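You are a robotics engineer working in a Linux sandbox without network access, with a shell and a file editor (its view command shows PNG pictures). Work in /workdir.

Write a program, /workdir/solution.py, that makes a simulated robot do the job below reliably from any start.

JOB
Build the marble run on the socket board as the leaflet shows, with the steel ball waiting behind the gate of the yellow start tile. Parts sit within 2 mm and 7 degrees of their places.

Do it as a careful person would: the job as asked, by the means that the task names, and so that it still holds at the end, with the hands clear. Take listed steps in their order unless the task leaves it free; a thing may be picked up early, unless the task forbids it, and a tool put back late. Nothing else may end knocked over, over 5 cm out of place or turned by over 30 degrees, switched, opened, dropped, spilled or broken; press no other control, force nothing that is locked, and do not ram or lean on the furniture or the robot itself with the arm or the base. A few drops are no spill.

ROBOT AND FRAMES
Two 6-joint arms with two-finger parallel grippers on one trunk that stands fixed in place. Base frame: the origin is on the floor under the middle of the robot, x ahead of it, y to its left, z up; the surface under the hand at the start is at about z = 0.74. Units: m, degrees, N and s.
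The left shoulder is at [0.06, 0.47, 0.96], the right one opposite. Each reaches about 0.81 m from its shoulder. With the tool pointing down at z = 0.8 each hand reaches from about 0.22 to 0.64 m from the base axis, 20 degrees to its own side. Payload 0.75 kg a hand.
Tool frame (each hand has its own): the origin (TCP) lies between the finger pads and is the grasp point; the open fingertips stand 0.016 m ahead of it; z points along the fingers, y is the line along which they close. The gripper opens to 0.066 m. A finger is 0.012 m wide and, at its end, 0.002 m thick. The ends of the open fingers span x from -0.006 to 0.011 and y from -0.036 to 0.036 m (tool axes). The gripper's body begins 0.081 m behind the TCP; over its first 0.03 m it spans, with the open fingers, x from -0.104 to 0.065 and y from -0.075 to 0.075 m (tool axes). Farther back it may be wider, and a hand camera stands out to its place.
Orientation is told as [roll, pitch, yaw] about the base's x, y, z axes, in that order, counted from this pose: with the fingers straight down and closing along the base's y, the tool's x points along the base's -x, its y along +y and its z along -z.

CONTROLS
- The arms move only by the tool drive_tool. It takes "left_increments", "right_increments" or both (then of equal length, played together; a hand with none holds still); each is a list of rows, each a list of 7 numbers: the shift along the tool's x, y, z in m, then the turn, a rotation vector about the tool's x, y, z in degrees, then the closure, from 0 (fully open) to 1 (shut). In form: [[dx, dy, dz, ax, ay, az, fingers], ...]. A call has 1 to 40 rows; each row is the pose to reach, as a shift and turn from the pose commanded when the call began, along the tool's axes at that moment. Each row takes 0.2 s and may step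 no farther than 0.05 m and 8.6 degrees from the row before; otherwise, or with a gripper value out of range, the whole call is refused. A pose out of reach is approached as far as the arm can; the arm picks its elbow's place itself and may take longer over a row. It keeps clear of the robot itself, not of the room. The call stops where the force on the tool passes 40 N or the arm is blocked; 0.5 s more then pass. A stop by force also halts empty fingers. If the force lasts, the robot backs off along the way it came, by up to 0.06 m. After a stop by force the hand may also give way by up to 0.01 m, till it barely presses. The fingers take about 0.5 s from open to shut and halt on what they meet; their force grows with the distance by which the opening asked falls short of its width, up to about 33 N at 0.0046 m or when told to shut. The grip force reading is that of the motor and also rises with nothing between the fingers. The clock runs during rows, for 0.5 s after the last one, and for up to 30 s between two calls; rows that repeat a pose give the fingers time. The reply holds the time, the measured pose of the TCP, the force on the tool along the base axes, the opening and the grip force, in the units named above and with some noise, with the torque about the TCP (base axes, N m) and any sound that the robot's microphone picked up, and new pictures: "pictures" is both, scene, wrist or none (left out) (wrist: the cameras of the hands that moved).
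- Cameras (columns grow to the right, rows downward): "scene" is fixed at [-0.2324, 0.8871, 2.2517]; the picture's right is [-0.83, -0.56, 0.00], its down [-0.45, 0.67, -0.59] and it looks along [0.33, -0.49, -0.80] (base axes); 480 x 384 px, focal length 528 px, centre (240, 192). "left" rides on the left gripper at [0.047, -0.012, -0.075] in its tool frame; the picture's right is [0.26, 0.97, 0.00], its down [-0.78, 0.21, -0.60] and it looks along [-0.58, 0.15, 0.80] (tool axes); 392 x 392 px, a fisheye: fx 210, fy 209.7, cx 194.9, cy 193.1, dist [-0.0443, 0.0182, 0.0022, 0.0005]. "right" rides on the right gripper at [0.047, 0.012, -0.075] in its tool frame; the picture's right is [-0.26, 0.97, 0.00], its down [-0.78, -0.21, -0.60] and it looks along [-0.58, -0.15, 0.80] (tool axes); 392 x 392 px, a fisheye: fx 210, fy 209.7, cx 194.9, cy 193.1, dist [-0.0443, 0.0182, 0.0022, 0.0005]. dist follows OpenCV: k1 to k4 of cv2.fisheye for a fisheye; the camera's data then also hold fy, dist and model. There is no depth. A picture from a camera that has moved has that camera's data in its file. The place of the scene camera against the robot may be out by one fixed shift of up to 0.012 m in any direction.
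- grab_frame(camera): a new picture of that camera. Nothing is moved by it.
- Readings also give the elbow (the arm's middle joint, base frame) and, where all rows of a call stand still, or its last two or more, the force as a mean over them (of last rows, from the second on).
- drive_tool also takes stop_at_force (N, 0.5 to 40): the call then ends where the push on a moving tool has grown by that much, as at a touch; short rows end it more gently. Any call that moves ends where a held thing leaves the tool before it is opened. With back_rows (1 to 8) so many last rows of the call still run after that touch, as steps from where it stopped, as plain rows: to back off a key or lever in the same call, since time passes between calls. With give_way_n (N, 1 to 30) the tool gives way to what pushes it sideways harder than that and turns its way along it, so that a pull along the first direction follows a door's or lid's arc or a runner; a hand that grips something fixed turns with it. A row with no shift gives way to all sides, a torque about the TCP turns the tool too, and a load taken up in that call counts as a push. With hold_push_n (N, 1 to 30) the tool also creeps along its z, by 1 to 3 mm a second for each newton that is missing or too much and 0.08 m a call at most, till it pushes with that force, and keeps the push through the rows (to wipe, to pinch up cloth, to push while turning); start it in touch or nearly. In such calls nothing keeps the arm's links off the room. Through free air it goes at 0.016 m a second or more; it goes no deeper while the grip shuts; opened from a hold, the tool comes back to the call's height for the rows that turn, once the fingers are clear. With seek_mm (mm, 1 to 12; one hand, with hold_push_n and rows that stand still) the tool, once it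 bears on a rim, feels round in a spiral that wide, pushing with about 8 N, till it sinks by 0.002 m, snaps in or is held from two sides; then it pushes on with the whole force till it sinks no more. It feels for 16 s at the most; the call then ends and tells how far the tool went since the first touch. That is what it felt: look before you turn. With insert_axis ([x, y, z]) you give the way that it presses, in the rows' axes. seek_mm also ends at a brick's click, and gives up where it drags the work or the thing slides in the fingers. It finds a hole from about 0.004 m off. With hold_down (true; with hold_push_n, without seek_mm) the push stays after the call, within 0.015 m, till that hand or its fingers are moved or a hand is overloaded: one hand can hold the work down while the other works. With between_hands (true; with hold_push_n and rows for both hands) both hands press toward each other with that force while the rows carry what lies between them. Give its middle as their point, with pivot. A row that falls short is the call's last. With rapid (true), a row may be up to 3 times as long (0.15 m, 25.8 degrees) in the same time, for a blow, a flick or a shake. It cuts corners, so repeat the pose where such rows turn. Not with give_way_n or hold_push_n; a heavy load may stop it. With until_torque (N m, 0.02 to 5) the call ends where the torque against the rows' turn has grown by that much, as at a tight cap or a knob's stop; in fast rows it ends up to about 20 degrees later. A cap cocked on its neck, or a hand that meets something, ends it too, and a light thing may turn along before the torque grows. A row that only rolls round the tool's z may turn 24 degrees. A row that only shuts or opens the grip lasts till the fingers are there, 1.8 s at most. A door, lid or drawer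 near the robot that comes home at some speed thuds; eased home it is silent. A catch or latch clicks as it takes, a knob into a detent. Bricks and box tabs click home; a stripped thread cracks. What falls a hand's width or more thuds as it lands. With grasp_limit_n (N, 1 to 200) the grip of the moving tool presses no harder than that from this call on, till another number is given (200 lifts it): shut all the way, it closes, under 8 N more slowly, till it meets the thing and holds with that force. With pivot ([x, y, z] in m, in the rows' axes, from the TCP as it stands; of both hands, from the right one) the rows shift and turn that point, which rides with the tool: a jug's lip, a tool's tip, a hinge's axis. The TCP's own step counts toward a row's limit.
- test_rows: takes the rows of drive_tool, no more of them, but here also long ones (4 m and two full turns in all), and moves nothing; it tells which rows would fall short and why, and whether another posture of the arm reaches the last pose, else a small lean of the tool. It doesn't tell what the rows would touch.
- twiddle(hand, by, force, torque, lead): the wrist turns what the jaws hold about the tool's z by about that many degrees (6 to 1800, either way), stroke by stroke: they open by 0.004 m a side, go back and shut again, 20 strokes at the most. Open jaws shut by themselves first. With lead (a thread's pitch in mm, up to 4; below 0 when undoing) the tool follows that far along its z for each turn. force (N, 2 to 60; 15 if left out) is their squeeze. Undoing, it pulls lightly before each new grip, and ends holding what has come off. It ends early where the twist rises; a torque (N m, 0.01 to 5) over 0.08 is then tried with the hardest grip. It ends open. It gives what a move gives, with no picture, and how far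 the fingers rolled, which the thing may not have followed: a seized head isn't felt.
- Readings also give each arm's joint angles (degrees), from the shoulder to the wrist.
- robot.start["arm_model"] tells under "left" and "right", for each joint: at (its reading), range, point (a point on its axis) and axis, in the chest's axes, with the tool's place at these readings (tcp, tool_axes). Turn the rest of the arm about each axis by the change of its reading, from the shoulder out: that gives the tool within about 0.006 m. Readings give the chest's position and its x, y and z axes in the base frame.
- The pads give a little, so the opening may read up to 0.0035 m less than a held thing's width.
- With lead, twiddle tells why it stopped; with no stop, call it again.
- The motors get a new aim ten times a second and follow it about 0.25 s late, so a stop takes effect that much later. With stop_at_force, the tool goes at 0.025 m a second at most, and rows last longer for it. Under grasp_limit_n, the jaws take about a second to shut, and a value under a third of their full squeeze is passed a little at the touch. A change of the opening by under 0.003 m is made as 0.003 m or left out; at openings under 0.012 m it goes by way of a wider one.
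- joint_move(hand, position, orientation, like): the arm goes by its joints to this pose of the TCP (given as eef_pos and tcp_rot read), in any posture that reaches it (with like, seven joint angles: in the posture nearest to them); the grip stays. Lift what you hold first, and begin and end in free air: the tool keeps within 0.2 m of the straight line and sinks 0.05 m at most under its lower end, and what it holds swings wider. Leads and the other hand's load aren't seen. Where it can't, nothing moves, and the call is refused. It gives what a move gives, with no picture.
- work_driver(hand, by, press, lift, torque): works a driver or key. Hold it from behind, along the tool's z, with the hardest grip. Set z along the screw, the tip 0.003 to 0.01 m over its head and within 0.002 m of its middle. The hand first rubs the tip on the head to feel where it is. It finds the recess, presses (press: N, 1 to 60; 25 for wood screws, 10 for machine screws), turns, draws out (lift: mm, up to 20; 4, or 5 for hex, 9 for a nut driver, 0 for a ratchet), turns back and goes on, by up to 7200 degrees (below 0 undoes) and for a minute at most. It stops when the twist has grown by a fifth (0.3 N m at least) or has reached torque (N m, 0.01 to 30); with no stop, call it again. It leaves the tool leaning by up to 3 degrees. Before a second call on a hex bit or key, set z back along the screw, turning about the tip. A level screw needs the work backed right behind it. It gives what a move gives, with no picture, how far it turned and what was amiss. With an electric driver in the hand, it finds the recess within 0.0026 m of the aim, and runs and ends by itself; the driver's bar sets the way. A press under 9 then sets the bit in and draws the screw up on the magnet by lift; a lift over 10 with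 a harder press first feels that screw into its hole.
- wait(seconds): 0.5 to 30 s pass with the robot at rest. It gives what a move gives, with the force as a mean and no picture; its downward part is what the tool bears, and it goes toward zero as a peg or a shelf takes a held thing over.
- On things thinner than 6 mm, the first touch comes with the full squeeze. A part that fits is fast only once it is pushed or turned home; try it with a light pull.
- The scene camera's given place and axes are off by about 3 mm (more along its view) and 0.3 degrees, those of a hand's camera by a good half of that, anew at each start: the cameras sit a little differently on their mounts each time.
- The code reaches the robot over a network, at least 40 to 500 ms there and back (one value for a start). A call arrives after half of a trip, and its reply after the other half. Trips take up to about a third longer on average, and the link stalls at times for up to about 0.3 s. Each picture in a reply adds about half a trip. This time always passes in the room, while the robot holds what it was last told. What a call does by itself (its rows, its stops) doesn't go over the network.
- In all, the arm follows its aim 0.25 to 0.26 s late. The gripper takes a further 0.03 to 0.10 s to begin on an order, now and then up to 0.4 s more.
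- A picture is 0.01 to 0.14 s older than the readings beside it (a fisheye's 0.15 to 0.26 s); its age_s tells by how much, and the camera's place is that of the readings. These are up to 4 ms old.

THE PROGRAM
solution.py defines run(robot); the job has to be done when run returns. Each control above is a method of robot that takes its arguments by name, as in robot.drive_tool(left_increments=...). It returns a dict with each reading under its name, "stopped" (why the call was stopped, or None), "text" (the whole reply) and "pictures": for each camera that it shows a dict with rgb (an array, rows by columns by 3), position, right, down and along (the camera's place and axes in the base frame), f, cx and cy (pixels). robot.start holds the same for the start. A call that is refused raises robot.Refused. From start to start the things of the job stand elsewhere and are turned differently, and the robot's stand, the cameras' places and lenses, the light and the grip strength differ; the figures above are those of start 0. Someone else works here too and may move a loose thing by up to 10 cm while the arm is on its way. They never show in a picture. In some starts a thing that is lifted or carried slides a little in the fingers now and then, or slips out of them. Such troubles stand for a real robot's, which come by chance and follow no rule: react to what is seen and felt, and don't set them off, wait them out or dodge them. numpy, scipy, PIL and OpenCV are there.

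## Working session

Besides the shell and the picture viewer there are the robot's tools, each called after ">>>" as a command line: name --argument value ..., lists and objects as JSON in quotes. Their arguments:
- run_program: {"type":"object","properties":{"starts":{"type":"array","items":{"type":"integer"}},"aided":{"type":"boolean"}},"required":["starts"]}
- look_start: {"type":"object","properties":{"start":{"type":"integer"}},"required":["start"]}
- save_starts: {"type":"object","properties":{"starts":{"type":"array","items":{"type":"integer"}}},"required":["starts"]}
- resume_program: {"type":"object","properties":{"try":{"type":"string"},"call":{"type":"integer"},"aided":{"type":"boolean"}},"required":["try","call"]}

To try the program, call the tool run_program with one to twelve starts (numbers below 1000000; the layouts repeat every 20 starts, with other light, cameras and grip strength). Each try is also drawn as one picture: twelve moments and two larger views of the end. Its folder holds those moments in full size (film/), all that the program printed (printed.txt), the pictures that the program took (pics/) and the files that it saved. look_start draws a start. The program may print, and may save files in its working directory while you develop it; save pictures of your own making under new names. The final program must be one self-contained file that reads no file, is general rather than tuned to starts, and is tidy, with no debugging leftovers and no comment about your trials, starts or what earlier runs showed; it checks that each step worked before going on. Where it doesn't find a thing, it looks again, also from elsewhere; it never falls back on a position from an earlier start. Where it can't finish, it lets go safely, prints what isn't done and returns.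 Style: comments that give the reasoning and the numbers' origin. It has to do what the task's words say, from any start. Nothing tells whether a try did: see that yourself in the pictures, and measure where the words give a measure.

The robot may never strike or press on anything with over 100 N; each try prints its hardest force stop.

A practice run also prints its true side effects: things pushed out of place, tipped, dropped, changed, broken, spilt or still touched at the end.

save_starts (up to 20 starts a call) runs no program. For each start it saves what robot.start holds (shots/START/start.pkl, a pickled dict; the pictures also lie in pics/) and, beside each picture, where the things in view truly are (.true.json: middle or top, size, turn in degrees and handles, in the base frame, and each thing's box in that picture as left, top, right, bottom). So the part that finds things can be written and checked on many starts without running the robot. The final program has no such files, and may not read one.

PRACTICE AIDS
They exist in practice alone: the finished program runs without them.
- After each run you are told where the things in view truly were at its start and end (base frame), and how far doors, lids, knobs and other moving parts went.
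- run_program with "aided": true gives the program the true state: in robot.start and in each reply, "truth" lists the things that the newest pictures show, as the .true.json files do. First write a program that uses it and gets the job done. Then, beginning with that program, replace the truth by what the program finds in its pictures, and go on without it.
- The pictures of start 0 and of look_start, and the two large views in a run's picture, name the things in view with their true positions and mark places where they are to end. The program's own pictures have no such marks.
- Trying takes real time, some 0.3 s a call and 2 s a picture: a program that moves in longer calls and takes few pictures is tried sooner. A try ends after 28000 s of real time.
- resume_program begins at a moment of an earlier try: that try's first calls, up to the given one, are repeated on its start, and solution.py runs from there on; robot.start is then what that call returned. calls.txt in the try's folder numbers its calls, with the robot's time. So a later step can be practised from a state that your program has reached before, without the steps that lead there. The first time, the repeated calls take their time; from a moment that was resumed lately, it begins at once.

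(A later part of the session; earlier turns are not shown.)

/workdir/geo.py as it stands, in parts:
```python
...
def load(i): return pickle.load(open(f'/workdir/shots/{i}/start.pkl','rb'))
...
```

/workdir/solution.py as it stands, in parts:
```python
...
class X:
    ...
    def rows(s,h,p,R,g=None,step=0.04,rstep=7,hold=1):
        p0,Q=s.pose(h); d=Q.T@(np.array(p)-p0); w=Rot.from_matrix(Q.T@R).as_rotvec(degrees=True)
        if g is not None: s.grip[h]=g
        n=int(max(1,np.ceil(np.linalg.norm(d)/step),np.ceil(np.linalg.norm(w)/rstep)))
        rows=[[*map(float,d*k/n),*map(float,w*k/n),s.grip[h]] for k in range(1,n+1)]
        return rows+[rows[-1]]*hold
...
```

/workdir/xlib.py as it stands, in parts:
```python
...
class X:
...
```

View /workdir/v/a.png

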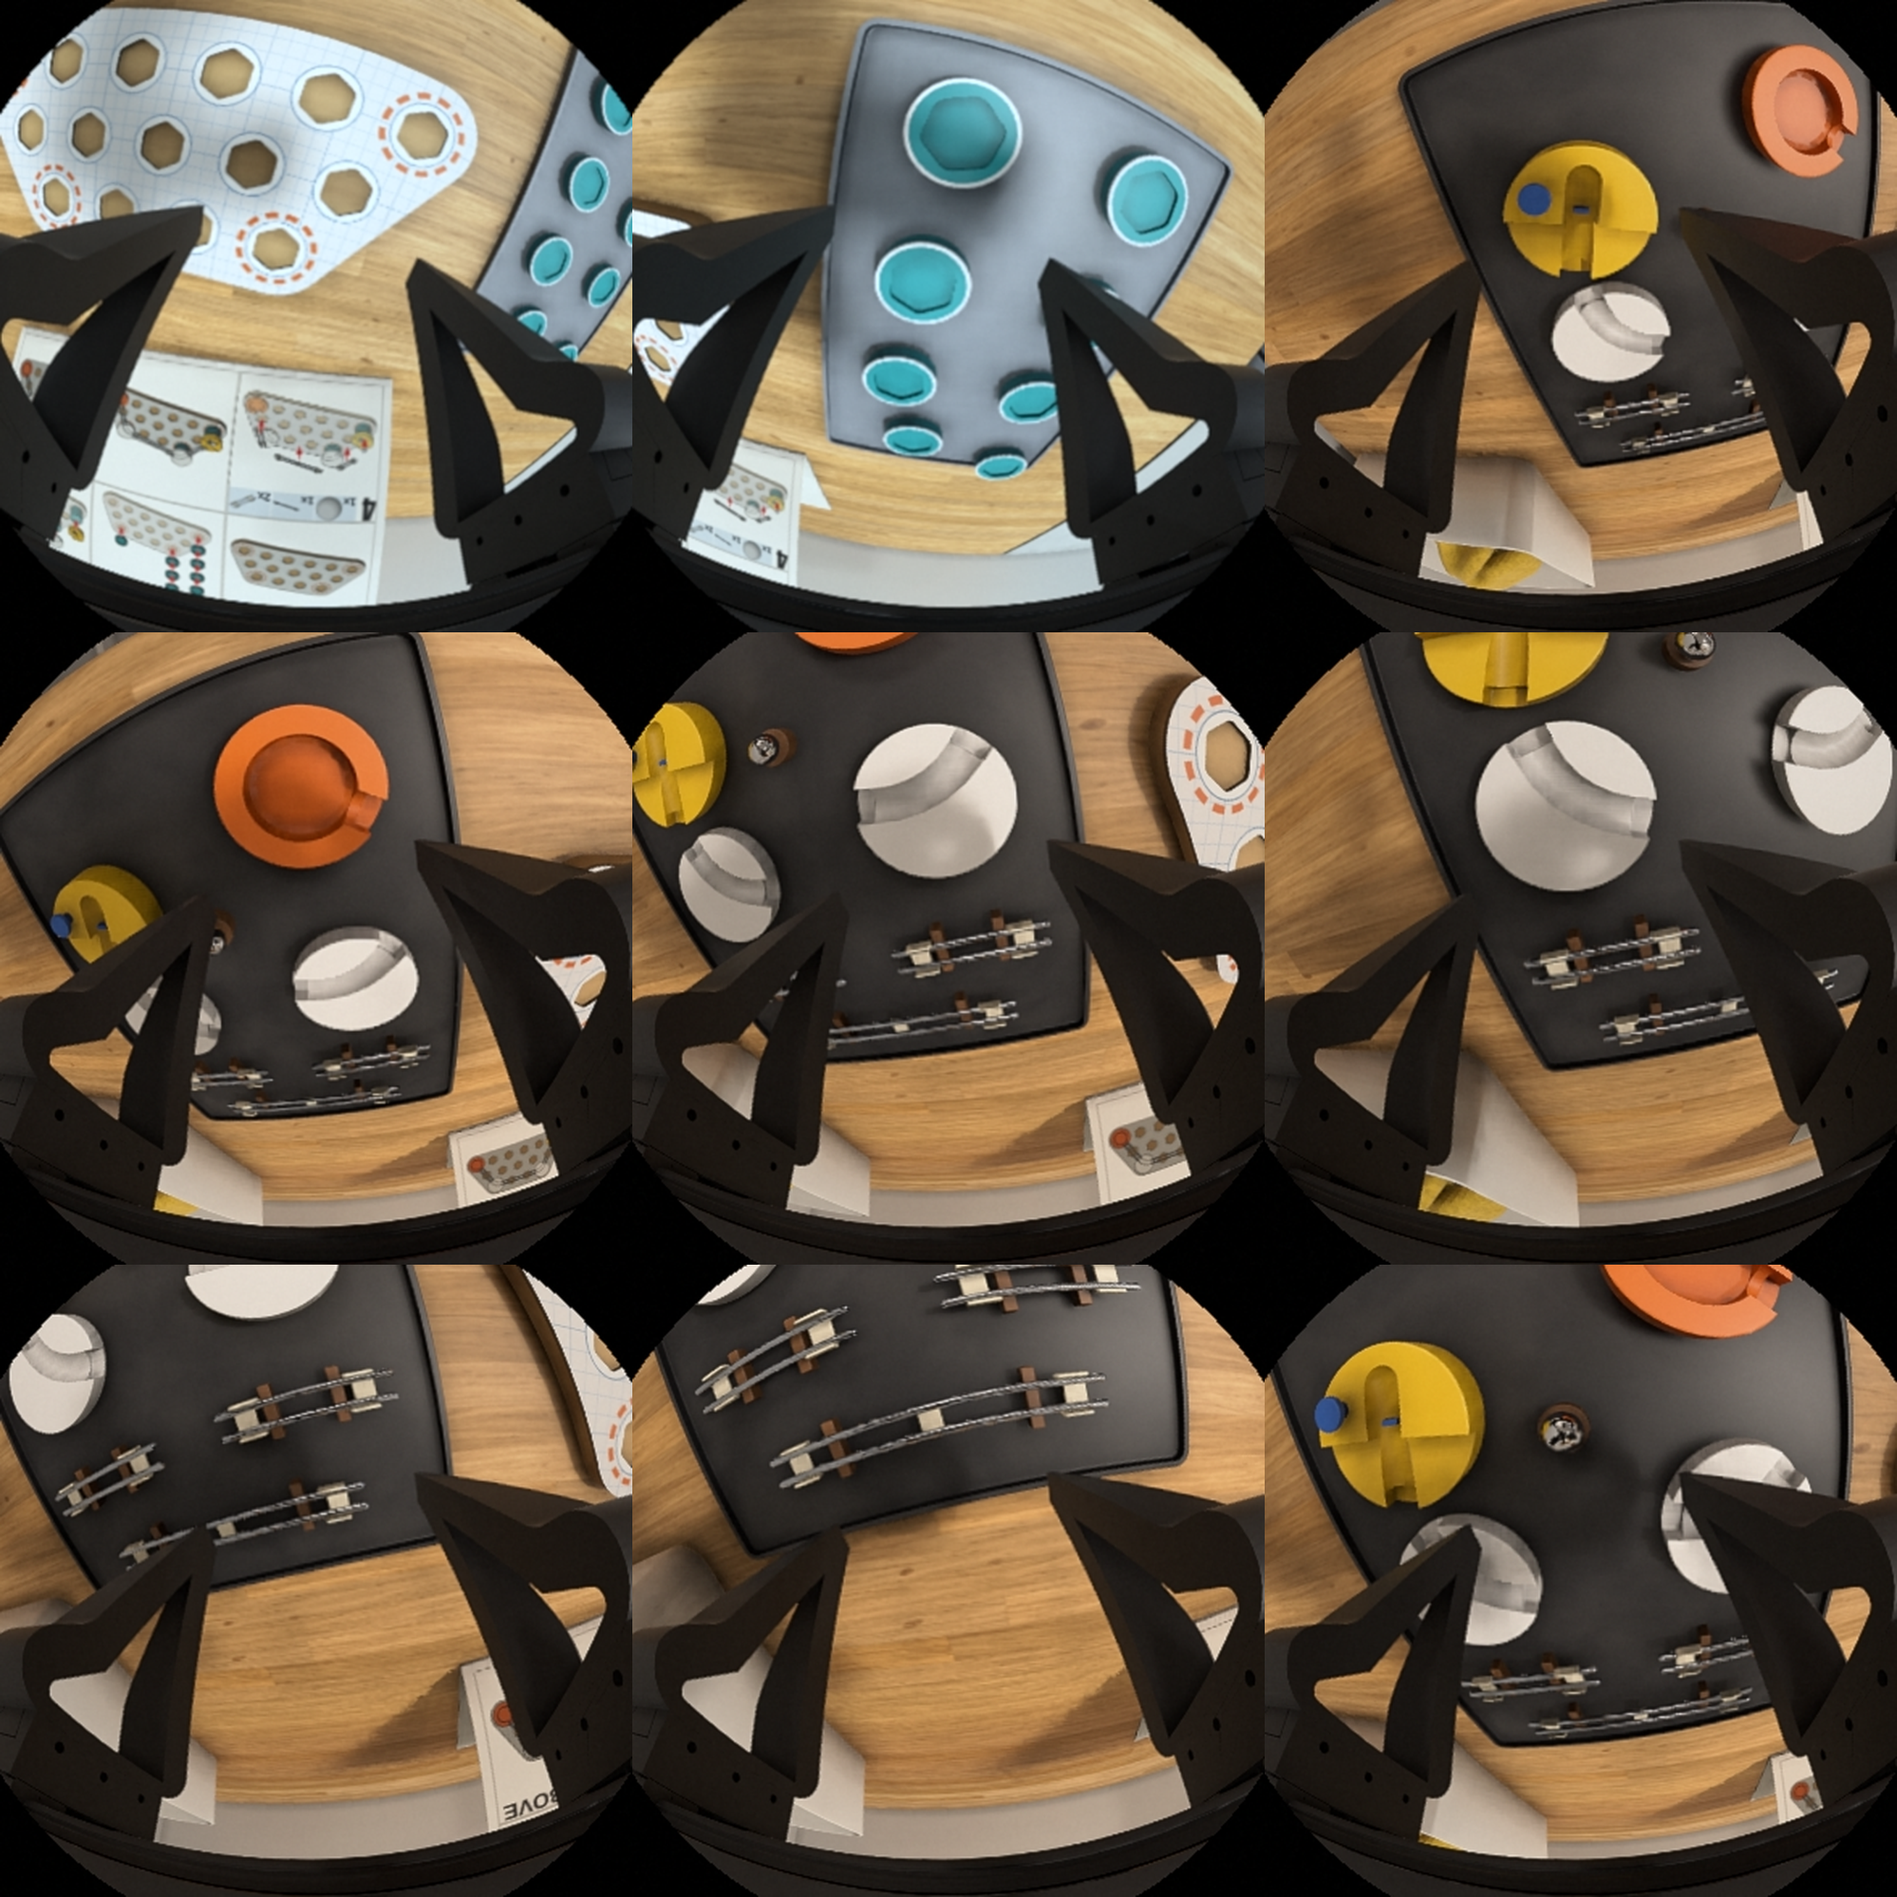

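```bash
cd /workdir; cat > kin.py <<'E'
import numpy as np
from scipy.spatial.transform import Rotation as Rot
R0=np.diag([-1.,1,-1])
def rpy(r,p,y): return Rot.from_euler('xyz',[r,p,y],degrees=True).as_matrix()@R0
def Rx(a): c,s=np.cos(a),np.sin(a); return np.array([[1,0,0],[0,c,-s],[0,s,c]])
def Ry(a): c,s=np.cos(a),np.sin(a); return np.array([[c,0,s],[0,1,0],[-s,0,c]])
def Rz(a): c,s=np.cos(a),np.sin(a); return np.array([[c,-s,0],[s,c,0],[0,0,1]])
SH={'left':np.array([0.06,0.47,0.96]),'right':np.array([0.06,-0.47,0.96])}
UP=np.array([0.06,0,0.3]); FORE=0.3; HAND=0.1998
def T(R=np.eye(3),p=(0,0,0)):
    M=np.eye(4); M[:3,:3]=R; M[:3,3]=p; return M
def fk(h,q,full=False):
    R1=Rz(q[0]); R2=R1@Ry(q[1]); e=SH[h]+R2@UP; R3=R2@Ry(q[2]); w=e+R3[:,2]*FORE
    R4=R3@Rz(q[3]); R5=R4@Ry(q[4]); R6=R5@Rz(q[5]); M=T(R6,w+R6[:,2]*HAND)
    if full: return M,np.array([SH[h],SH[h],e,w,w,w]),np.array([R1[:,2],R1[:,1],R2[:,1],R3[:,2],R4[:,1],R5[:,2]])
    return M
def ik(h,M):
    w=M[:3,3]-M[:3,2]*HAND-SH[h]; a1=np.arctan2(w[1],w[0]); r=np.hypot(w[0],w[1]); d=np.linalg.norm(w)
    L=np.linalg.norm(UP); off=np.arctan2(UP[0],UP[2])
    c=(d*d-L*L-FORE**2)/(2*L*FORE)
    if abs(c)>1: return None
    b=np.arccos(c); a2=np.arctan2(r,w[2])-np.arctan2(FORE*np.sin(b),L+FORE*c)-off; a3=b+off
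    Q=(Rz(a1)@Ry(a2+a3)).T@M[:3,:3]
    a5=np.arccos(np.clip(Q[2,2],-1,1)); a4=np.arctan2(Q[1,2],Q[0,2]); a6=np.arctan2(Q[2,1],-Q[2,0])
    return np.array([a1,a2,a3,a4,a5,a6])
def qread(h,o):
    j=np.radians(np.array(o[h+'_joint angles']))[[0,1,3,4,5,6]]
    return j*[-1,1,1,-1,1,-1] if h=='left' else j
def pose(h,o): return T(rpy(*o[h+'_tcp_rot']),o[h+'_eef_pos'])
def rv(R): return Rot.from_matrix(R).as_rotvec(degrees=True)
E
python3 -c "
from kin import *
import pickle
np.set_printoptions(precision=2,suppress=True,linewidth=150)
L=pickle.load(open('runs/003_start0/log.pkl','rb'))
last={}
for i,(n,k,o) in enumerate(L):
    if 'left_eef_pos' in o:
        last=o
        for h in ['left','right']:
            if h+'_increments' in k or i==0:
                M=pose(h,o);q=qread(h,o);F=fk(h,q)
                print(i,h,(F[:3,3]-M[:3,3])*1e3,rv(F[:3,:3]@M[:3,:3].T),np.degrees(ik(h,M)-q))
    for c,p in o.get('pictures',{}).items():
        if c!='scene':
            C=T(np.array([p['right'],p['down'],p['along']]).T,p['position']); X=np.linalg.inv(pose(c,last))@C
            print('    cam',c,X[:3,3]*1e3,rv(X[:3,:3]))
" | head -50
python3 -c "
import json,numpy as np
from kin import *
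for i in range(20):
    b=[x for x in json.load(open(f'shots/{i}/pics/000_scene.true.json'))['things'] if 'board' in x['name']][0]
    R=Rz(np.radians(b['yaw']))[:2,:2]; c=np.array(b['centre'][:2])
    P={'A':(-.15,-.052),'B':(-.09,.052),'C':(.09,.052),'D':(.15,-.052),'AB':(-.12,0),'BC':(0,.052),'CD':(.12,0)}
    print(i,' '.join(f'{k}:{np.linalg.norm(c+R@v-SH[\"left\"][:2]):.2f}/{np.linalg.norm(c+R@v-SH[\"right\"][:2]):.2f}' for k,v in P.items()))
"
```

```text
0 left [ 0.55  0.17 -0.44] [ 0.09  0.12 -0.09] [-0.09 -0.15  0.13  0.03 -0.13 -0.17]
0 right [ 0.04  0.04 -0.23] [-0.04  0.05 -0.  ] [ 0.01 -0.05  0.02 -0.01 -0.03  0.01]
    cam right [ 46.5   12.83 -74.39] [-25.86 -33.41 100.84]
    cam left [ 47.   -12.51 -75.59] [-31.23 -24.07  72.47]
    cam left [ 47.   -12.61 -75.59] [-31.23 -24.08  72.49]
2 right [0.03 0.22 0.07] [-0.03  0.03  0.14] [-0.04 -0.05  0.07  0.01 -0.06  0.1 ]
3 left [0.67 0.11 0.12] [-0.03 -0.06  0.02] [-0.05 -0.08  0.13 -0.    0.03 -0.03]
    cam left [ 47.24 -12.44 -75.02] [-31.27 -24.12  72.45]
5 left [ 0.45  0.06 -0.77] [0.09 0.08 0.06] [-0.   -0.18  0.22  0.04 -0.17 -0.07]
    cam left [ 47.04 -12.81 -75.38] [-31.3  -24.07  72.49]
7 left [ 0.4   0.28 -0.49] [ 0.07  0.06 -0.03] [-0.05 -0.26  0.47  0.16 -0.22 -0.27]
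    cam left [ 47.16 -12.38 -75.23] [-31.22 -24.08  72.5 ]
9 left [ 0.44  0.43 -0.3 ] [ 0.12  0.04 -0.04] [-0.05 -0.6   1.18  0.24 -0.56 -0.5 ]
    cam left [ 46.99 -12.65 -75.56] [-31.19 -24.05  72.53]
11 left [-0.23 -0.77 -0.09] [-0.   -0.05 -0.15] [ 0.04 -0.06  0.08  0.05  0.07 -0.11]
    cam left [ 46.97 -12.65 -75.6 ] [-31.24 -24.14  72.5 ]
13 left [ 0.17 -0.62 -0.16] [ 0.04 -0.01 -0.06] [ 0.03 -1.75  3.49  0.56 -1.55 -1.03]
    cam left [ 47.45 -12.48 -75.19] [-31.21 -24.    72.55]
15 left [ 0.2  -0.72  0.19] [-0.01  0.01 -0.02] [ 0.04 -0.32  0.67  0.14 -0.32 -0.19]
    cam left [ 46.37 -15.04 -76.81] [-31.37 -24.28  72.44]
17 left [ 0.17  0.06 -0.36] [ 0.05  0.12 -0.07] [-0.03 -0.12  0.09  0.03 -0.1  -0.11]
18 left [-0.11 -0.88 -0.43] [ 0.01  0.05 -0.09] [ 0.07 -0.18  0.26  0.03 -0.12 -0.03]
    cam left [ 47.1  -13.01 -75.5 ] [-31.34 -24.04  72.43]
20 left [ 0.38 -0.06  0.19] [-0.08  0.   -0.03] [-0.05 -0.02  0.07  0.09 -0.02 -0.14]
21 left [ 0.74 -0.46  0.19] [-0.02 -0.03 -0.06] [ 0.01 -0.07  0.18  0.01 -0.06 -0.05]
    cam left [ 47.37 -12.62 -75.73] [-31.29 -24.04  72.42]
23 right [ 0.15  0.38 -0.17] [0.07 0.03 0.12] [-0.01 -0.07  0.06 -0.12 -0.    0.2 ]
    cam right [ 46.46  12.9  -74.24] [-25.86 -33.4  100.79]
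25 right [ 0.22  0.57 -0.18] [0.06 0.08 0.08] [-0.   -0.11  0.15 -0.13 -0.08  0.18]
    cam right [ 46.58  13.12 -74.44] [-25.72 -33.53 100.86]
27 right [0.39 0.25 0.48] [ 0.06 -0.03  0.02] [ 0.01  0.01  0.09 -0.05 -0.04  0.06]
    cam right [ 46.61  12.8  -74.75] [-25.85 -33.44 100.86]
29 right [ 0.37  0.55 -0.26] [-0.02  0.07  0.13] [-0.06 -0.14  0.2   0.01 -0.13  0.06]
    cam right [ 46.53  12.91 -74.55] [-25.82 -33.46 100.74]
31 right [-0.1   0.65 -0.75] [-0.04  0.12  0.08] [-0.06 -0.19  0.2  -0.02 -0.14  0.03]
    cam right [ 46.32  13.22 -74.63] [-25.79 -33.43 100.78]
33 right [ 0.39 -0.34 -0.23] [-0.1   0.09  0.04] [ 0.02 -0.17  0.28  0.07 -0.22  0.03]
    cam right [ 46.31  12.98 -74.8 ] [-25.79 -33.46 100.83]
35 right [-0.09  0.38 -0.66] [-0.06  0.06  0.09] [-0.07 -0.14  0.08  0.04 -0.02 -0.  ]
    cam right [ 46.81  12.8  -74.82] [-25.87 -33.45 100.8 ]
0 A:0.48/0.76 B:0.60/0.76 C:0.72/0.62 D:0.69/0.51 AB:0.54/0.76 BC:0.66/0.69 CD:0.70/0.56
1 A:0.54/0.75 B:0.66/0.76 C:0.78/0.65 D:0.76/0.53 AB:0.60/0.75 BC:0.72/0.70 CD:0.77/0.59
2 A:0.54/0.76 B:0.66/0.79 C:0.78/0.68 D:0.77/0.56 AB:0.60/0.77 BC:0.72/0.73 CD:0.77/0.62
3 A:0.50/0.87 B:0.62/0.87 C:0.71/0.73 D:0.66/0.61 AB:0.56/0.86 BC:0.66/0.80 CD:0.68/0.67
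4 A:0.45/0.82 B:0.57/0.82 C:0.67/0.67 D:0.63/0.56 AB:0.51/0.82 BC:0.62/0.74 CD:0.65/0.62
5 A:0.48/0.72 B:0.60/0.71 C:0.70/0.56 D:0.68/0.45 AB:0.54/0.71 BC:0.65/0.63 CD:0.69/0.50
6 A:0.73/0.66 B:0.62/0.61 C:0.48/0.74 D:0.52/0.86 AB:0.67/0.64 BC:0.55/0.68 CD:0.49/0.80
7 A:0.49/0.76 B:0.61/0.77 C:0.73/0.64 D:0.70/0.52 AB:0.55/0.77 BC:0.67/0.70 CD:0.71/0.58
8 A:0.47/0.79 B:0.59/0.81 C:0.70/0.68 D:0.69/0.56 AB:0.53/0.80 BC:0.64/0.74 CD:0.69/0.62
9 A:0.49/0.68 B:0.60/0.69 C:0.74/0.57 D:0.74/0.45 AB:0.55/0.68 BC:0.67/0.63 CD:0.74/0.51
10 A:0.49/0.77 B:0.61/0.79 C:0.73/0.66 D:0.71/0.55 AB:0.55/0.78 BC:0.67/0.72 CD:0.72/0.61
11 A:0.47/0.72 B:0.59/0.72 C:0.71/0.58 D:0.69/0.46 AB:0.53/0.71 BC:0.64/0.65 CD:0.70/0.52
12 A:0.42/0.75 B:0.54/0.76 C:0.67/0.63 D:0.66/0.51 AB:0.48/0.75 BC:0.60/0.69 CD:0.66/0.57
13 A:0.48/0.69 B:0.60/0.70 C:0.73/0.57 D:0.72/0.45 AB:0.54/0.69 BC:0.66/0.63 CD:0.72/0.51
14 A:0.53/0.75 B:0.65/0.78 C:0.77/0.67 D:0.76/0.55 AB:0.59/0.77 BC:0.71/0.72 CD:0.77/0.61
15 A:0.45/0.71 B:0.56/0.72 C:0.70/0.59 D:0.69/0.47 AB:0.51/0.71 BC:0.63/0.65 CD:0.69/0.53
16 A:0.42/0.81 B:0.54/0.81 C:0.65/0.67 D:0.63/0.56 AB:0.48/0.81 BC:0.59/0.74 CD:0.64/0.62
17 A:0.53/0.74 B:0.65/0.73 C:0.74/0.58 D:0.71/0.47 AB:0.59/0.74 BC:0.69/0.66 CD:0.72/0.53
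18 A:0.40/0.76 B:0.52/0.77 C:0.65/0.64 D:0.64/0.53 AB:0.46/0.77 BC:0.58/0.71 CD:0.64/0.59
19 A:0.46/0.74 B:0.58/0.74 C:0.70/0.60 D:0.69/0.49 AB:0.52/0.74 BC:0.64/0.67 CD:0.69/0.55
```

```bash
cd /workdir; cat > xlib.py <<'E'
import pickle, time
LOG=[]
class X:
    def __init__(s,robot):
        s.r=robot; s.last=dict(robot.start); s.grip={'left':0.,'right':0.}
        s.cmd={h:pose(h,s.last) for h in SH}
        LOG.append(('start',{},robot.start,dict(s.cmd)))
    def call(s,name,tag='',**k):
        o=getattr(s.r,name)(**k)
        if 'left_eef_pos' in o: s.last={**s.last,**o}
        if 'commanded pose is now the measured' in o['text']:
            for h in SH:
                if h+'_increments' in k: s.cmd[h]=pose(h,o)
        LOG.append((name+':'+tag,k,o,dict(s.cmd)))
        return o
    def jm(s,h,M,tag=''):
        s.cmd[h]=M
        return s.call('joint_move',tag,hand=h,position=list(map(float,M[:3,3])),orientation=list(map(float,Rot.from_matrix(M[:3,:3]@R0).as_euler('xyz',degrees=True))))
    def path(s,h,Ms,g=None,tag='',**k):
        if g is not None: s.grip[h]=g
        I=np.linalg.inv(s.cmd[h]); rows=[]
        for M in Ms:
            D=I@M; rows.append([*map(float,D[:3,3]),*map(float,rv(D[:3,:3])),s.grip[h]])
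        s.cmd[h]=Ms[-1]
        return s.call('drive_tool',tag,**{h+'_increments':rows},**k)
    def line(s,A,B,step=0.04,rstep=7):
        w=Rot.from_matrix(A[:3,:3].T@B[:3,:3]).as_rotvec(); d=B[:3,3]-A[:3,3]
        n=int(max(1,np.ceil(np.linalg.norm(d)/step),np.ceil(np.degrees(np.linalg.norm(w))/rstep)))
        return [T(A[:3,:3]@Rot.from_rotvec(w*k/n).as_matrix(),A[:3,3]+d*k/n) for k in range(1,n+1)]
    def move(s,h,M,g=None,tag='',step=0.04,rstep=7,hold=1,quiet=False,**k):
        o=s.path(h,s.line(s.cmd[h],M,step,rstep)+[M]*hold,g,tag,**k); P=pose(h,o)
        if not quiet or o['stopped']: print(tag,h,'t',o['clock'],'err mm',np.round((P-M)[:3,3]*1e3,1),'deg',np.round(rv(P[:3,:3]@M[:3,:3].T),1),'F',o[h+'_force'],'gap',o[h+'_finger_gap'],o['stopped'])
        return o
    def pic(s,c,tag=''): return s.call('grab_frame',tag,camera=c)
def save(): pickle.dump(LOG,open('log.pkl','wb'))
def radial(h,p,tilt=0,dyaw=0):
    a=np.arctan2(p[1]-SH[h][1],p[0]-SH[h][0])
    return T(Rz(a+np.radians(dyaw))@Ry(-np.radians(tilt))@R0,p)
E
cat > x1.py <<'E'
def run(robot):
    x=X(robot)
    try:
        x.jm('right',radial('right',[0.33,-0.35,0.98]))
        h='left'
        M=radial(h,[0.47,0.2,0.84]); o=x.jm(h,M); print(o['text'])
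        x.call('wait',seconds=1.0); x.call('wait',seconds=3.0)
        q0=ik(h,M)
        for j in range(6):
            st=np.radians(0.15 if j<3 else 0.3)
            for k in list(range(1,11))+list(range(9,-11,-1))+list(range(-9,1)):
                q=q0.copy(); q[j]+=st*k
                x.path(h,[fk(h,q)],tag=f'j{j}')
    finally: save()
E
cat kin.py xlib.py x1.py > solution.py
```

```text
(no output)
```

>>> run_program --starts '[0]'

```text
start 0: the program ran to its end; ended at 229 s after 244 calls; force stops 0; side effects: none; picture: runs/004_start0/film.png
truly, at the start (base frame, m): socket board middle [0.489, 0.026, 0.748], turned -94.0 degrees; teal riser middle [0.352, 0.409, 0.75], turned -83.0 degrees; teal riser middle [0.352, 0.321, 0.75], turned -101.0 degrees; teal riser middle [0.424, 0.409, 0.75], turned -70.0 degrees; teal riser middle [0.424, 0.321, 0.75], turned -87.0 degrees; teal riser middle [0.496, 0.409, 0.75], turned -106.0 degrees; teal riser middle [0.496, 0.321, 0.75], turned -78.0 degrees; teal riser middle [0.591, 0.423, 0.751], turned -98.0 degrees; teal riser middle [0.565, 0.341, 0.75], turned 95.0 degrees; yellow start tile middle [0.347, -0.361, 0.754], turned -13.0 degrees; white bend tile middle [0.436, -0.249, 0.751], turned 77.0 degrees; white bend tile middle [0.445, -0.357, 0.751], turned 12.0 degrees; orange catch tile middle [0.342, -0.253, 0.751], turned -123.0 degrees; short track rail middle [0.504, -0.249, 0.754], turned -88.0 degrees; long track rail middle [0.552, -0.299, 0.754], turned -88.0 degrees; short track rail middle [0.509, -0.353, 0.754], turned -88.0 degrees
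truly, at the end (base frame, m): socket board middle [0.489, 0.026, 0.748], turned -94.0 degrees; teal riser middle [0.352, 0.409, 0.75], turned -83.0 degrees; teal riser middle [0.352, 0.321, 0.75], turned -101.0 degrees; teal riser middle [0.424, 0.409, 0.75], turned -70.0 degrees; teal riser middle [0.424, 0.321, 0.75], turned -87.0 degrees; teal riser middle [0.496, 0.409, 0.75], turned -106.0 degrees; teal riser middle [0.496, 0.321, 0.75], turned -78.0 degrees; teal riser middle [0.591, 0.423, 0.751], turned -98.0 degrees; teal riser middle [0.565, 0.341, 0.75], turned 95.0 degrees; yellow start tile middle [0.347, -0.361, 0.754], turned -13.0 degrees; white bend tile middle [0.436, -0.249, 0.751], turned 77.0 degrees; white bend tile middle [0.445, -0.357, 0.751], turned 12.0 degrees; orange catch tile middle [0.342, -0.253, 0.751], turned -123.0 degrees; short track rail middle [0.504, -0.249, 0.754], turned -88.0 degrees; long track rail middle [0.552, -0.299, 0.754], turned -88.0 degrees; short track rail middle [0.509, -0.353, 0.754], turned -88.0 degrees
clock: 3.0
left_eef_pos: [0.468, 0.1992, 0.8394]
left_tcp_rot: [0.0, 0.5, -33.3]
left_force: [1.9, -1.2, 5.2]
left_wrist_torque: [0.1, 0.29, 0.09]
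left_finger_gap: 0.066
left_gripper_force: 0.0
left_joint angles: [33.6, 35.3, 0.0, 80.7, 0.0, 64.5, 0.3]
left_elbow: [0.245, 0.347, 1.17]
right_eef_pos: [0.3298, -0.3499, 0.9722]
right_tcp_rot: [0.1, 1.6, 23.8]
right_force: [10.2, 4.7, 1.5]
right_wrist_torque: [-0.14, 0.29, -0.03]
right_finger_gap: 0.066
right_gripper_force: 0.0
right_joint angles: [24.0, -8.3, 0.0, 116.4, 0.1, 73.5, 0.1]
right_elbow: [0.074, -0.4639, 1.2649]
chest position: [-0.0, -0.0, 0.9598]
chest axes: [[1.0, 0.0, 0.0], [0.0, 1.0, 0.0], [0.0, 0.0, 1.0]]
```

```bash
cd /workdir; python3 -c "import matplotlib" ; python3 -c "import numba"; python3 -c "import sklearn"; python3 -c "import mujoco"; python3 -c "
from kin import *
import pickle
np.set_printoptions(precision=2,suppress=True,linewidth=200)
L=pickle.load(open('runs/004_start0/log.pkl','rb'))
h='left'
q0=ik(h,L[2][3][h])
for i in (2,3,4): print(np.degrees(ik(h,pose(h,L[i][2]))-q0))
for j in range(6):
    E=[(np.degrees(ik(h,c[h])-q0),np.degrees(ik(h,pose(h,o))-q0),np.degrees(qread(h,o)-q0),o[h+'_force']) for n,k,o,c in L if n.endswith(f'j{j}')]
    print('joint',j)
    print('cmd',np.array([e[0][j] for e in E]))
    print('got',np.array([e[1][j] for e in E]))
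    print('end',E[-1][1])
print(L[10][2]['clock']-L[9][2]['clock'])
"
```

```text
[-0.21  0.15 -0.14 -0.    0.49 -0.27]
[-0.17  0.28  0.04 -0.    0.28 -0.23]
[-0.13  0.37  0.08 -0.    0.26 -0.2 ]
joint 0
cmd [ 0.15  0.3   0.45  0.6   0.75  0.9   1.05  1.2   1.35  1.5   1.35  1.2   1.05  0.9   0.75  0.6   0.45  0.3   0.15  0.   -0.15 -0.3  -0.45 -0.6  -0.75 -0.9  -1.05 -1.2  -1.35 -1.5  -1.35 -1.2  -1.05
 -0.9  -0.75 -0.6  -0.45 -0.3  -0.15  0.  ]
got [-0.03  0.11  0.15  0.33  0.75  0.86  0.88  0.95  1.06  1.3   1.37  1.31  1.25  1.08  0.88  0.68  0.5   0.3   0.2   0.07 -0.1  -0.14 -0.35 -0.52 -0.63 -0.8  -1.03 -1.14 -1.27 -1.3  -1.3  -1.3  -1.23
 -1.03 -0.85 -0.81 -0.64 -0.48 -0.24 -0.14]
end [-0.14  0.81  0.36 -0.   -0.17 -0.11]
joint 1
cmd [ 0.15  0.3   0.45  0.6   0.75  0.9   1.05  1.2   1.35  1.5   1.35  1.2   1.05  0.9   0.75  0.6   0.45  0.3   0.15  0.   -0.15 -0.3  -0.45 -0.6  -0.75 -0.9  -1.05 -1.2  -1.35 -1.5  -1.35 -1.2  -1.05
 -0.9  -0.75 -0.6  -0.45 -0.3  -0.15  0.  ]
got [0.83 0.86 0.89 0.99 1.01 1.   1.07 1.41 1.49 1.51 1.59 1.63 1.64 1.7  1.67 1.68 1.66 1.72 1.69 1.62 1.63 1.62 1.57 1.6  1.59 1.57 1.48 1.46 1.43 1.28 1.24 1.21 1.19 1.16 1.16 1.19 1.14 1.13 1.12
 1.13]
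end [-0.    1.13  0.18  0.    0.18  0.03]
joint 2
cmd [ 0.15  0.3   0.45  0.6   0.75  0.9   1.05  1.2   1.35  1.5   1.35  1.2   1.05  0.9   0.75  0.6   0.45  0.3   0.15  0.   -0.15 -0.3  -0.45 -0.6  -0.75 -0.9  -1.05 -1.2  -1.35 -1.5  -1.35 -1.2  -1.05
 -0.9  -0.75 -0.6  -0.45 -0.3  -0.15  0.  ]
got [ 0.18  0.25  0.37  0.34  0.64  0.85  0.98  1.09  1.65  1.61  1.65  1.51  1.46  1.22  0.68  0.63  0.71  0.71  0.67  0.65  0.19  0.23  0.12  0.05 -0.18 -0.38 -0.61 -0.78 -0.76 -0.87 -0.86 -0.94 -0.9
 -0.92 -0.67 -0.69 -0.61 -0.17 -0.17  0.07]
end [ 0.    1.14  0.07 -0.   -0.31 -0.16]
joint 3
cmd [ 0.3  0.6  0.9  1.2  1.5  1.8  2.1  2.4  2.7  3.   2.7  2.4  2.1  1.8  1.5  1.2  0.9  0.6  0.3 -0.  -0.3 -0.6 -0.9 -1.2 -1.5 -1.8 -2.1 -2.4 -2.7 -3.  -2.7 -2.4 -2.1 -1.8 -1.5 -1.2 -0.9 -0.6 -0.3
 -0. ]
got [-0.    0.45  0.45  0.9   1.35  1.35  1.8   2.25  2.7   2.7   2.7   2.7   2.25  2.25  1.69  1.46  1.23  0.68  0.23  0.23 -0.22 -0.22 -0.78 -0.79 -1.24 -1.69 -1.69 -2.14 -2.26 -2.7  -2.7  -2.7  -2.14
 -2.14 -1.69 -1.57 -1.24 -0.79 -0.79 -0.23]
end [ 0.    1.22  0.04 -0.23  0.14 -0.06]
joint 4
cmd [ 0.3  0.6  0.9  1.2  1.5  1.8  2.1  2.4  2.7  3.   2.7  2.4  2.1  1.8  1.5  1.2  0.9  0.6  0.3 -0.  -0.3 -0.6 -0.9 -1.2 -1.5 -1.8 -2.1 -2.4 -2.7 -3.  -2.7 -2.4 -2.1 -1.8 -1.5 -1.2 -0.9 -0.6 -0.3
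 -0. ]
got [ 0.14  0.94  0.98  0.95  1.23  1.24  2.02  2.14  2.13  2.62  2.73  2.72  2.51  2.53  1.84  1.86  1.42  1.06  0.56  0.58 -0.35 -0.37 -0.48 -1.14 -1.18 -1.95 -1.95 -2.39 -2.56 -3.01 -2.77 -2.76 -2.54
 -2.47 -1.77 -1.78 -1.31 -1.08 -0.74 -0.05]
end [-0.09  1.23  0.42 -0.   -0.05 -0.15]
joint 5
cmd [ 0.3  0.6  0.9  1.2  1.5  1.8  2.1  2.4  2.7  3.   2.7  2.4  2.1  1.8  1.5  1.2  0.9  0.6  0.3  0.  -0.3 -0.6 -0.9 -1.2 -1.5 -1.8 -2.1 -2.4 -2.7 -3.  -2.7 -2.4 -2.1 -1.8 -1.5 -1.2 -0.9 -0.6 -0.3
  0. ]
got [-0.15  0.43  0.91  0.92  1.42  1.9   1.92  2.31  2.3   2.81  2.82  2.63  2.33  2.14  1.84  1.65  1.46  1.26  0.58  0.59 -0.3  -0.3  -0.6  -0.79 -0.98 -1.18 -1.48 -1.94 -2.32 -2.42 -2.48 -2.48 -2.3
 -1.9  -1.33 -1.32 -0.84 -0.44 -0.44 -0.05]
end [ 0.06  1.26  0.2  -0.11  0.04 -0.05]
0.9000000000000004Traceback (most recent call last):
  File "<string>", line 1, in <module>
    import matplotlib
ModuleNotFoundError: No module named 'matplotlib'
Traceback (most recent call last):
  File "<string>", line 1, in <module>
    import numba
ModuleNotFoundError: No module named 'numba'
Traceback (most recent call last):
  File "<string>", line 1, in <module>
    import sklearn
ModuleNotFoundError: No module named 'sklearn'
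```

```bash
cd /workdir; cat > vis.py <<'E'
import numpy as np, cv2
from kin import *
inv=np.linalg.inv
def xf(M,P): return P@M[:3,:3].T+M[:3,3]
class View:
    def __init__(s,p):
        s.rgb=np.asarray(p['rgb'],np.float32); s.f=np.array([p['f'],p.get('fy',p['f'])]); s.c=np.array([p['cx'],p['cy']],float)
        s.k=np.array(p['dist']) if p.get('model')=='fisheye' else None
        U,_,V=np.linalg.svd(np.array([p['right'],p['down'],p['along']]).T); s.C=T(U@V,p['position'])
    def px(s,P):
        if s.k is None: return P[...,:2]/P[...,2:]*s.f+s.c
        r=np.maximum(np.hypot(P[...,0],P[...,1]),1e-12); t=np.arctan2(r,P[...,2]); t2=t*t; k=s.k
        return P[...,:2]*(t*(1+t2*(k[0]+t2*(k[1]+t2*(k[2]+t2*k[3]))))/r)[...,None]*s.f+s.c
    def rays(s,uv):
        d=(np.asarray(uv,float)-s.c)/s.f
        if s.k is None: d=np.concatenate([d,np.ones_like(d[...,:1])],-1); return d/np.linalg.norm(d,axis=-1,keepdims=True)
        td=np.maximum(np.hypot(d[...,0],d[...,1]),1e-9); t=td.copy(); k=s.k
        for _ in range(6): t2=t*t; t=td/(1+t2*(k[0]+t2*(k[1]+t2*(k[2]+t2*k[3]))))
        return np.concatenate([d*(np.sin(t)/td)[...,None],np.cos(t)[...,None]],-1)
    def sample(s,uv,img=None,interp=cv2.INTER_LINEAR):
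        uv=np.asarray(uv,np.float32)
        return cv2.remap(s.rgb if img is None else img,uv[...,0],uv[...,1],interp)
    def flat(s,M,w,h,res,interp=cv2.INTER_CUBIC):
        """M: plane frame in camera frame; x to the right, y up"""
        X,Y=np.meshgrid((np.arange(round(w/res))+.5)*res-w/2,h/2-(np.arange(round(h/res))+.5)*res)
        return s.sample(s.px(xf(M,np.stack([X,Y,0*X],-1))),interp=interp)
    def on_plane(s,M,uv):
        I=inv(M); d=s.rays(uv)@I[:3,:3].T; return I[:3,3]-d*(I[2,3]/d[...,2])[...,None]
def show(img,f):
    cv2.imwrite(f,np.clip(img,0,255).astype(np.uint8)[...,::-1])
def grid(img,res,step=0.005,col=(255,0,255)):
    img=np.ascontiguousarray(np.clip(img,0,255).astype(np.uint8)); H,W=img.shape[:2]
    for i in range(-60,61):
        for j in range(-60,61):
            x=W/2+i*step/res-.5;y=H/2+j*step/res-.5
            if 0<=x<W and 0<=y<H: cv2.circle(img,(int(round(x)),int(round(y))),2 if i%2==0 and j%2==0 else 1,(255,0,0) if i==0 or j==0 else col,-1)
    return img
E
python3 -c "
from vis import *
import pickle
from scipy.optimize import least_squares
L=pickle.load(open('runs/003_start0/log.pkl','rb'))
v=View(L[19][2]['pictures']['left'])
B=T(Rz(np.radians(-94)),[0.489,0.026,0.756])
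S=np.array([(x*0.06,y*0.0519615,0) for y,n in ((-1,6),(0,5),(1,4)) for x in np.arange(n)-(n-1)/2])
uv=np.array([(432,139),(333,99),(232,73),(142,63),(66,62),(352,196),(257,166),(168,147),(90,137),(31,132),(281,252),(57,200)])*1998/1932/1.7-.5
P=S[[0,1,2,3,4,6,7,8,9,10,11,14]]
M0=inv(v.C)@B
f=lambda x:M0@T(Rot.from_rotvec(x[3:]).as_matrix(),x[:3])
r=least_squares(lambda x:(v.px(xf(f(x),P))-uv).ravel(),np.zeros(6)); print(r.x[:3],np.degrees(r.x[3:]),r.fun.std())
M=f(r.x)
show(grid(v.flat(M@T(p=[-0.1,0,0]),0.2,0.2,0.0002),0.0002),'v/a.png')
"
```

```text
[ 0.00661542 -0.00083136 -0.00022655] [-0.26073162 -0.86989784  0.26880129] 0.5779776449637392
```

View /workdir/v/a.png

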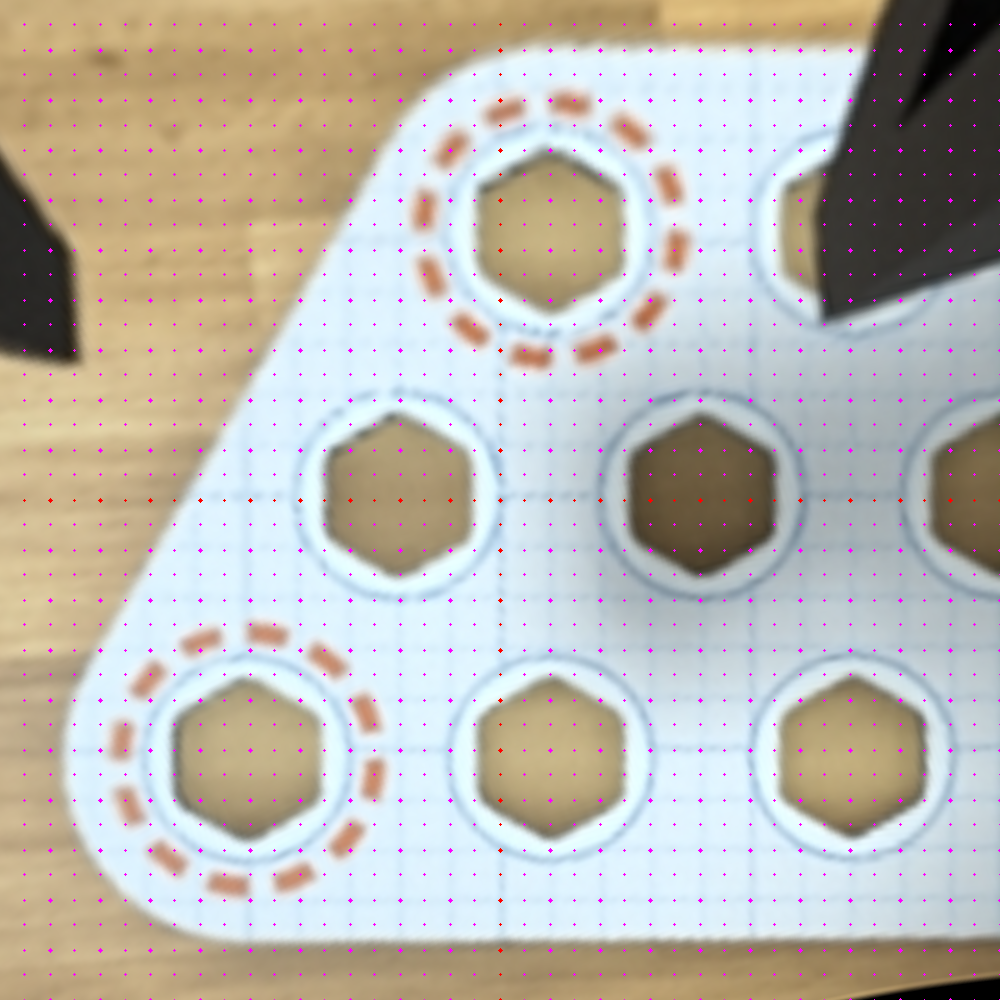

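```bash
cd /workdir; cat >> xlib.py <<'E'
def settle(x,h,M,n=2,**k):
    o=x.move(h,M,**k)
    for _ in range(n):
        P=pose(h,o); C=x.cmd[h].copy(); C[:3,3]+=(M-P)[:3,3]; o=x.move(h,C,quiet=True)
    return o
E
cat > x1.py <<'E'
def run(robot):
    x=X(robot); rng=np.random.default_rng(1)
    try:
        x.jm('right',radial('right',[0.33,-0.35,0.98]))
        for h,pts in (('left',[(0.44,0.17,0),(0.53,0.12,15),(0.45,0.05,10),(0.53,0.0,35),(0.47,0.1,0)]),('right',[(0.44,-0.12,0),(0.53,-0.07,20),(0.45,0.0,15),(0.53,0.0,35),(0.47,-0.08,0)])):
            x.jm(h,radial(h,[pts[0][0],pts[0][1],0.90]))
            for px,py,t in pts:
                for k in range(3):
                    M=radial(h,[px+rng.uniform(-.01,.01),py+rng.uniform(-.01,.01),[0.86,0.81,0.83][k]],t+5+[0,rng.uniform(0,8),0][k],[0,rng.uniform(-40,40),rng.uniform(-10,10)][k]*(0.5 if t>20 else 1))
                    x.move(h,M,hold=2,quiet=k>0); x.pic(h,'cal')
            for g in (.25,.5,.75,1,0):
                x.move(h,M,g=g,hold=3,quiet=True); x.pic(h,'fing')
            x.move(h,radial(h,[0.36,0.3*np.sign(SH[h][1]),0.93]))
        h='right'
        for p,t,dy in (((0.335,-0.365,0.80),40,0),((0.35,-0.361,0.792),0,0),((0.33,-0.26,0.795),40,0),((0.345,-0.25,0.79),0,0),((0.385,-0.31,0.80),40,-30),((0.43,-0.255,0.795),40,0),((0.44,-0.25,0.79),0,0),((0.505,-0.25,0.79),0,-25),((0.50,-0.25,0.795),40,-25),((0.505,-0.25,0.795),40,40),((0.555,-0.30,0.79),0,-20),((0.55,-0.30,0.795),40,-20)):
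            x.move(h,radial(h,p,t,dy),hold=2); x.pic(h,'parts')
        x.move(h,radial(h,[0.36,-0.3,0.93]))
        h='left'
        G=T(R0,[0.424,0.321,0.80]); x.move(h,G,hold=2); x.pic(h,'riser')
        G[2,3]=0.766; o=settle(x,h,G.copy(),1); x.pic(h,'riser')
        x.move(h,x.cmd[h],g=1,hold=4,grasp_limit_n=12); x.pic(h,'riser')
        G[2,3]=0.90; x.move(h,G); x.pic(h,'riser')
        x.move('left',radial('left',[0.42,0.03,0.95],70),hold=2)
        x.move('right',radial('right',[0.42,-0.05,0.95],60),hold=2); x.pic('right','under')
        x.move('right',radial('right',[0.46,-0.04,0.93],85,20),hold=2); x.pic('right','under')
        x.move('right',radial('right',[0.39,-0.03,0.95],50,-10),hold=2); x.pic('right','under')
        x.move('right',radial('right',[0.40,-0.06,0.95],50,-10),hold=2)
        M=x.cmd['left']@T(Rz(np.radians(80))); x.move('left',M,hold=2); x.pic('right','under')
        x.move('right',radial('right',[0.39,-0.03,0.96],50,-10),hold=2); x.pic('right','under')
    finally: save()
E
cat kin.py xlib.py x1.py > solution.py
```

```text
(no output)
```

>>> run_program --starts '[0]' --aided true

```text
start 0: the program ran to its end; ended at 158 s after 131 calls; force stops 1, the hardest at 40 N; side effects: run riser4 is still touched; picture: runs/005_start0/film.png
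truly, at the start (base frame, m): socket board middle [0.489, 0.026, 0.748], turned -94.0 degrees; teal riser middle [0.352, 0.409, 0.75], turned -83.0 degrees; teal riser middle [0.352, 0.321, 0.75], turned -101.0 degrees; teal riser middle [0.424, 0.409, 0.75], turned -70.0 degrees; teal riser middle [0.424, 0.321, 0.75], turned -87.0 degrees; teal riser middle [0.496, 0.409, 0.75], turned -106.0 degrees; teal riser middle [0.496, 0.321, 0.75], turned -78.0 degrees; teal riser middle [0.591, 0.423, 0.751], turned -98.0 degrees; teal riser middle [0.565, 0.341, 0.75], turned 95.0 degrees; yellow start tile middle [0.347, -0.361, 0.754], turned -13.0 degrees; white bend tile middle [0.436, -0.249, 0.751], turned 77.0 degrees; white bend tile middle [0.445, -0.357, 0.751], turned 12.0 degrees; orange catch tile middle [0.342, -0.253, 0.751], turned -123.0 degrees; short track rail middle [0.504, -0.249, 0.754], turned -88.0 degrees; long track rail middle [0.552, -0.299, 0.754], turned -88.0 degrees; short track rail middle [0.509, -0.353, 0.754], turned -88.0 degrees
truly, at the end (base frame, m): socket board middle [0.489, 0.026, 0.748], turned -94.0 degrees; teal riser middle [0.352, 0.409, 0.75], turned -83.0 degrees; teal riser middle [0.352, 0.321, 0.75], turned -101.0 degrees; teal riser middle [0.424, 0.409, 0.75], turned -70.0 degrees; teal riser middle [0.433, 0.091, 0.95], turned 167.0 degrees; teal riser middle [0.496, 0.409, 0.75], turned -106.0 degrees; teal riser middle [0.496, 0.321, 0.75], turned -78.0 degrees; teal riser middle [0.591, 0.423, 0.751], turned -98.0 degrees; teal riser middle [0.565, 0.341, 0.75], turned 95.0 degrees; yellow start tile middle [0.414, -0.36, 0.754], turned -15.0 degrees; white bend tile middle [0.527, -0.239, 0.751],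 turned 33.0 degrees; orange catch tile middle [0.414, -0.253, 0.751], turned -124.0 degrees; short track rail middle [0.576, -0.254, 0.754], turned -90.0 degrees; long track rail middle [0.623, -0.306, 0.754], turned -90.0 degrees; riser tray middle [0.46, 0.365, 0.744], turned -90.0 degrees; tile tray middle [0.511, -0.306, 0.746], turned -90.0 degrees
2.2] gap 0.0655 None
 right t 96.0 err mm [2.  1.6 1.8] deg [0.  0.  0.2] F [3.1, 4.7, 7.9] gap 0.0655 None
 right t 98.6 err mm [-4.2 -0.7 -1.5] deg [-0.2  0.5 -0.1] F [-8.1, -2.8, 3.4] gap 0.0655 None
 right t 100.7 err mm [  4.2 -41.4 -11.2] deg [-8.9 15.3 -6.2] F [9.3, 5.9, -4.9] gap 0.0655 None
 right t 103.4 err mm [  3.6 -44.3  -9.2] deg [-8.  14.2 -6.6] F [-11.2, -6.2, 2.6] gap 0.0655 None
 right t 106.6 err mm [  0.2 -48.9 -15.5] deg [-8.6 15.  -6.8] F [8.5, 4.1, -6.1] gap 0.0655 None
 right t 109.2 err mm [  1.3 -54.8 -26.5] deg [-8.3 14.5 -6.3] F [-9.1, -3.5, 7.4] gap 0.0655 None
 right t 111.8 err mm [  2.6 -54.5 -26.1] deg [-7.7 13.9 -6.5] F [-11.2, -4.5, 8.2] gap 0.0655 None
 right t 114.2 err mm [  1.7 -55.6 -27.1] deg [-6.7 13.2 -4.3] F [-20.5, -4.1, 23.9] gap 0.0653 None
 right t 116.0 err mm [  9.7 -54.9 -27.5] deg [-6.  38.2 -7.7] F [-14.2, -5.5, 1.8] gap 0.0655 stopped in row 4 (right hand): the force on the tool passed its limit at 40 N (the readings are from after the stop); the commanded pose is now the measured one
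 right t 119.8 err mm [ 1.4 -0.2 -0.5] deg [-0.1  0.  -0. ] F [-5.3, -0.4, 2.4] gap 0.0655 None
 right t 123.6 err mm [ 0.6 -1.6  0.4] deg [ 0.3  0.3 -0.1] F [-17.5, -6.0, 1.8] gap 0.0655 None
 right t 126.3 err mm [  0.2  -3.4 -12.6] deg [-0.4  1.4 -0.4] F [11.0, 5.2, -8.1] gap 0.0655 None
 right t 129.1 err mm [ 0.6 -3.8 -8.5] deg [-0.7  1.3 -0.2] F [-0.8, -1.0, -8.3] gap 0.0655 None
 left t 131.2 err mm [-5.9  2.3 -7.6] deg [ 0.5  1.2 -0.4] F [-9.5, 3.7, 4.2] gap 0.0658 None
 left t 132.6 err mm [-5.5  2.2 26.4] deg [ 0.5  1.2 -0.3] F [-9.1, 3.1, 4.6] gap 0.0658 None
 left t 137.4 err mm [-2.9  1.6 26.5] deg [ 0.4  0.8 -0. ] F [-3.2, 2.0, 4.5] gap 0.0445 None
 left t 139.6 err mm [-5.7  3.2 12.8] deg [1.3 2.9 0.1] F [-0.2, -0.7, -9.0] gap 0.0445 None
 left t 142.9 err mm [ 1.1 65.8 15.4] deg [ 7.6 15.1 10.4] F [-3.5, 2.7, 3.2] gap 0.0445 None
 right t 145.8 err mm [ 1.8 -6.3 -0.6] deg [-0.7  0.4 -0.4] F [-8.2, -9.4, 1.5] gap 0.0655 None
 right t 148.2 err mm [ 1.4 -2.1  1.4] deg [-0.2  0.5 -0.2] F [-11.2, -6.1, 5.5] gap 0.0655 None
 right t 150.4 err mm [ 20.5  -9.6 -25.6] deg [ 5.4 -3.9  5.7] F [-1.2, -0.8, -7.9] gap 0.0655 None
 right t 152.1 err mm [ 22.3  -1.8 -22.6] deg [ 5.8 -3.9  5.9] F [9.1, 11.6, -3.9] gap 0.0655 None
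 left t 155.6 err mm [ 0.4 64.7 13.5] deg [ 7.1 15.  10.1] F [-1.0, -0.4, 1.1] gap 0.0445 None
 right t 157.2 err mm [ 17.9  -9.6 -22.4] deg [ 5.7 -3.8  5.7] F [-3.0, -0.7, -5.5] gap 0.0655 None
```

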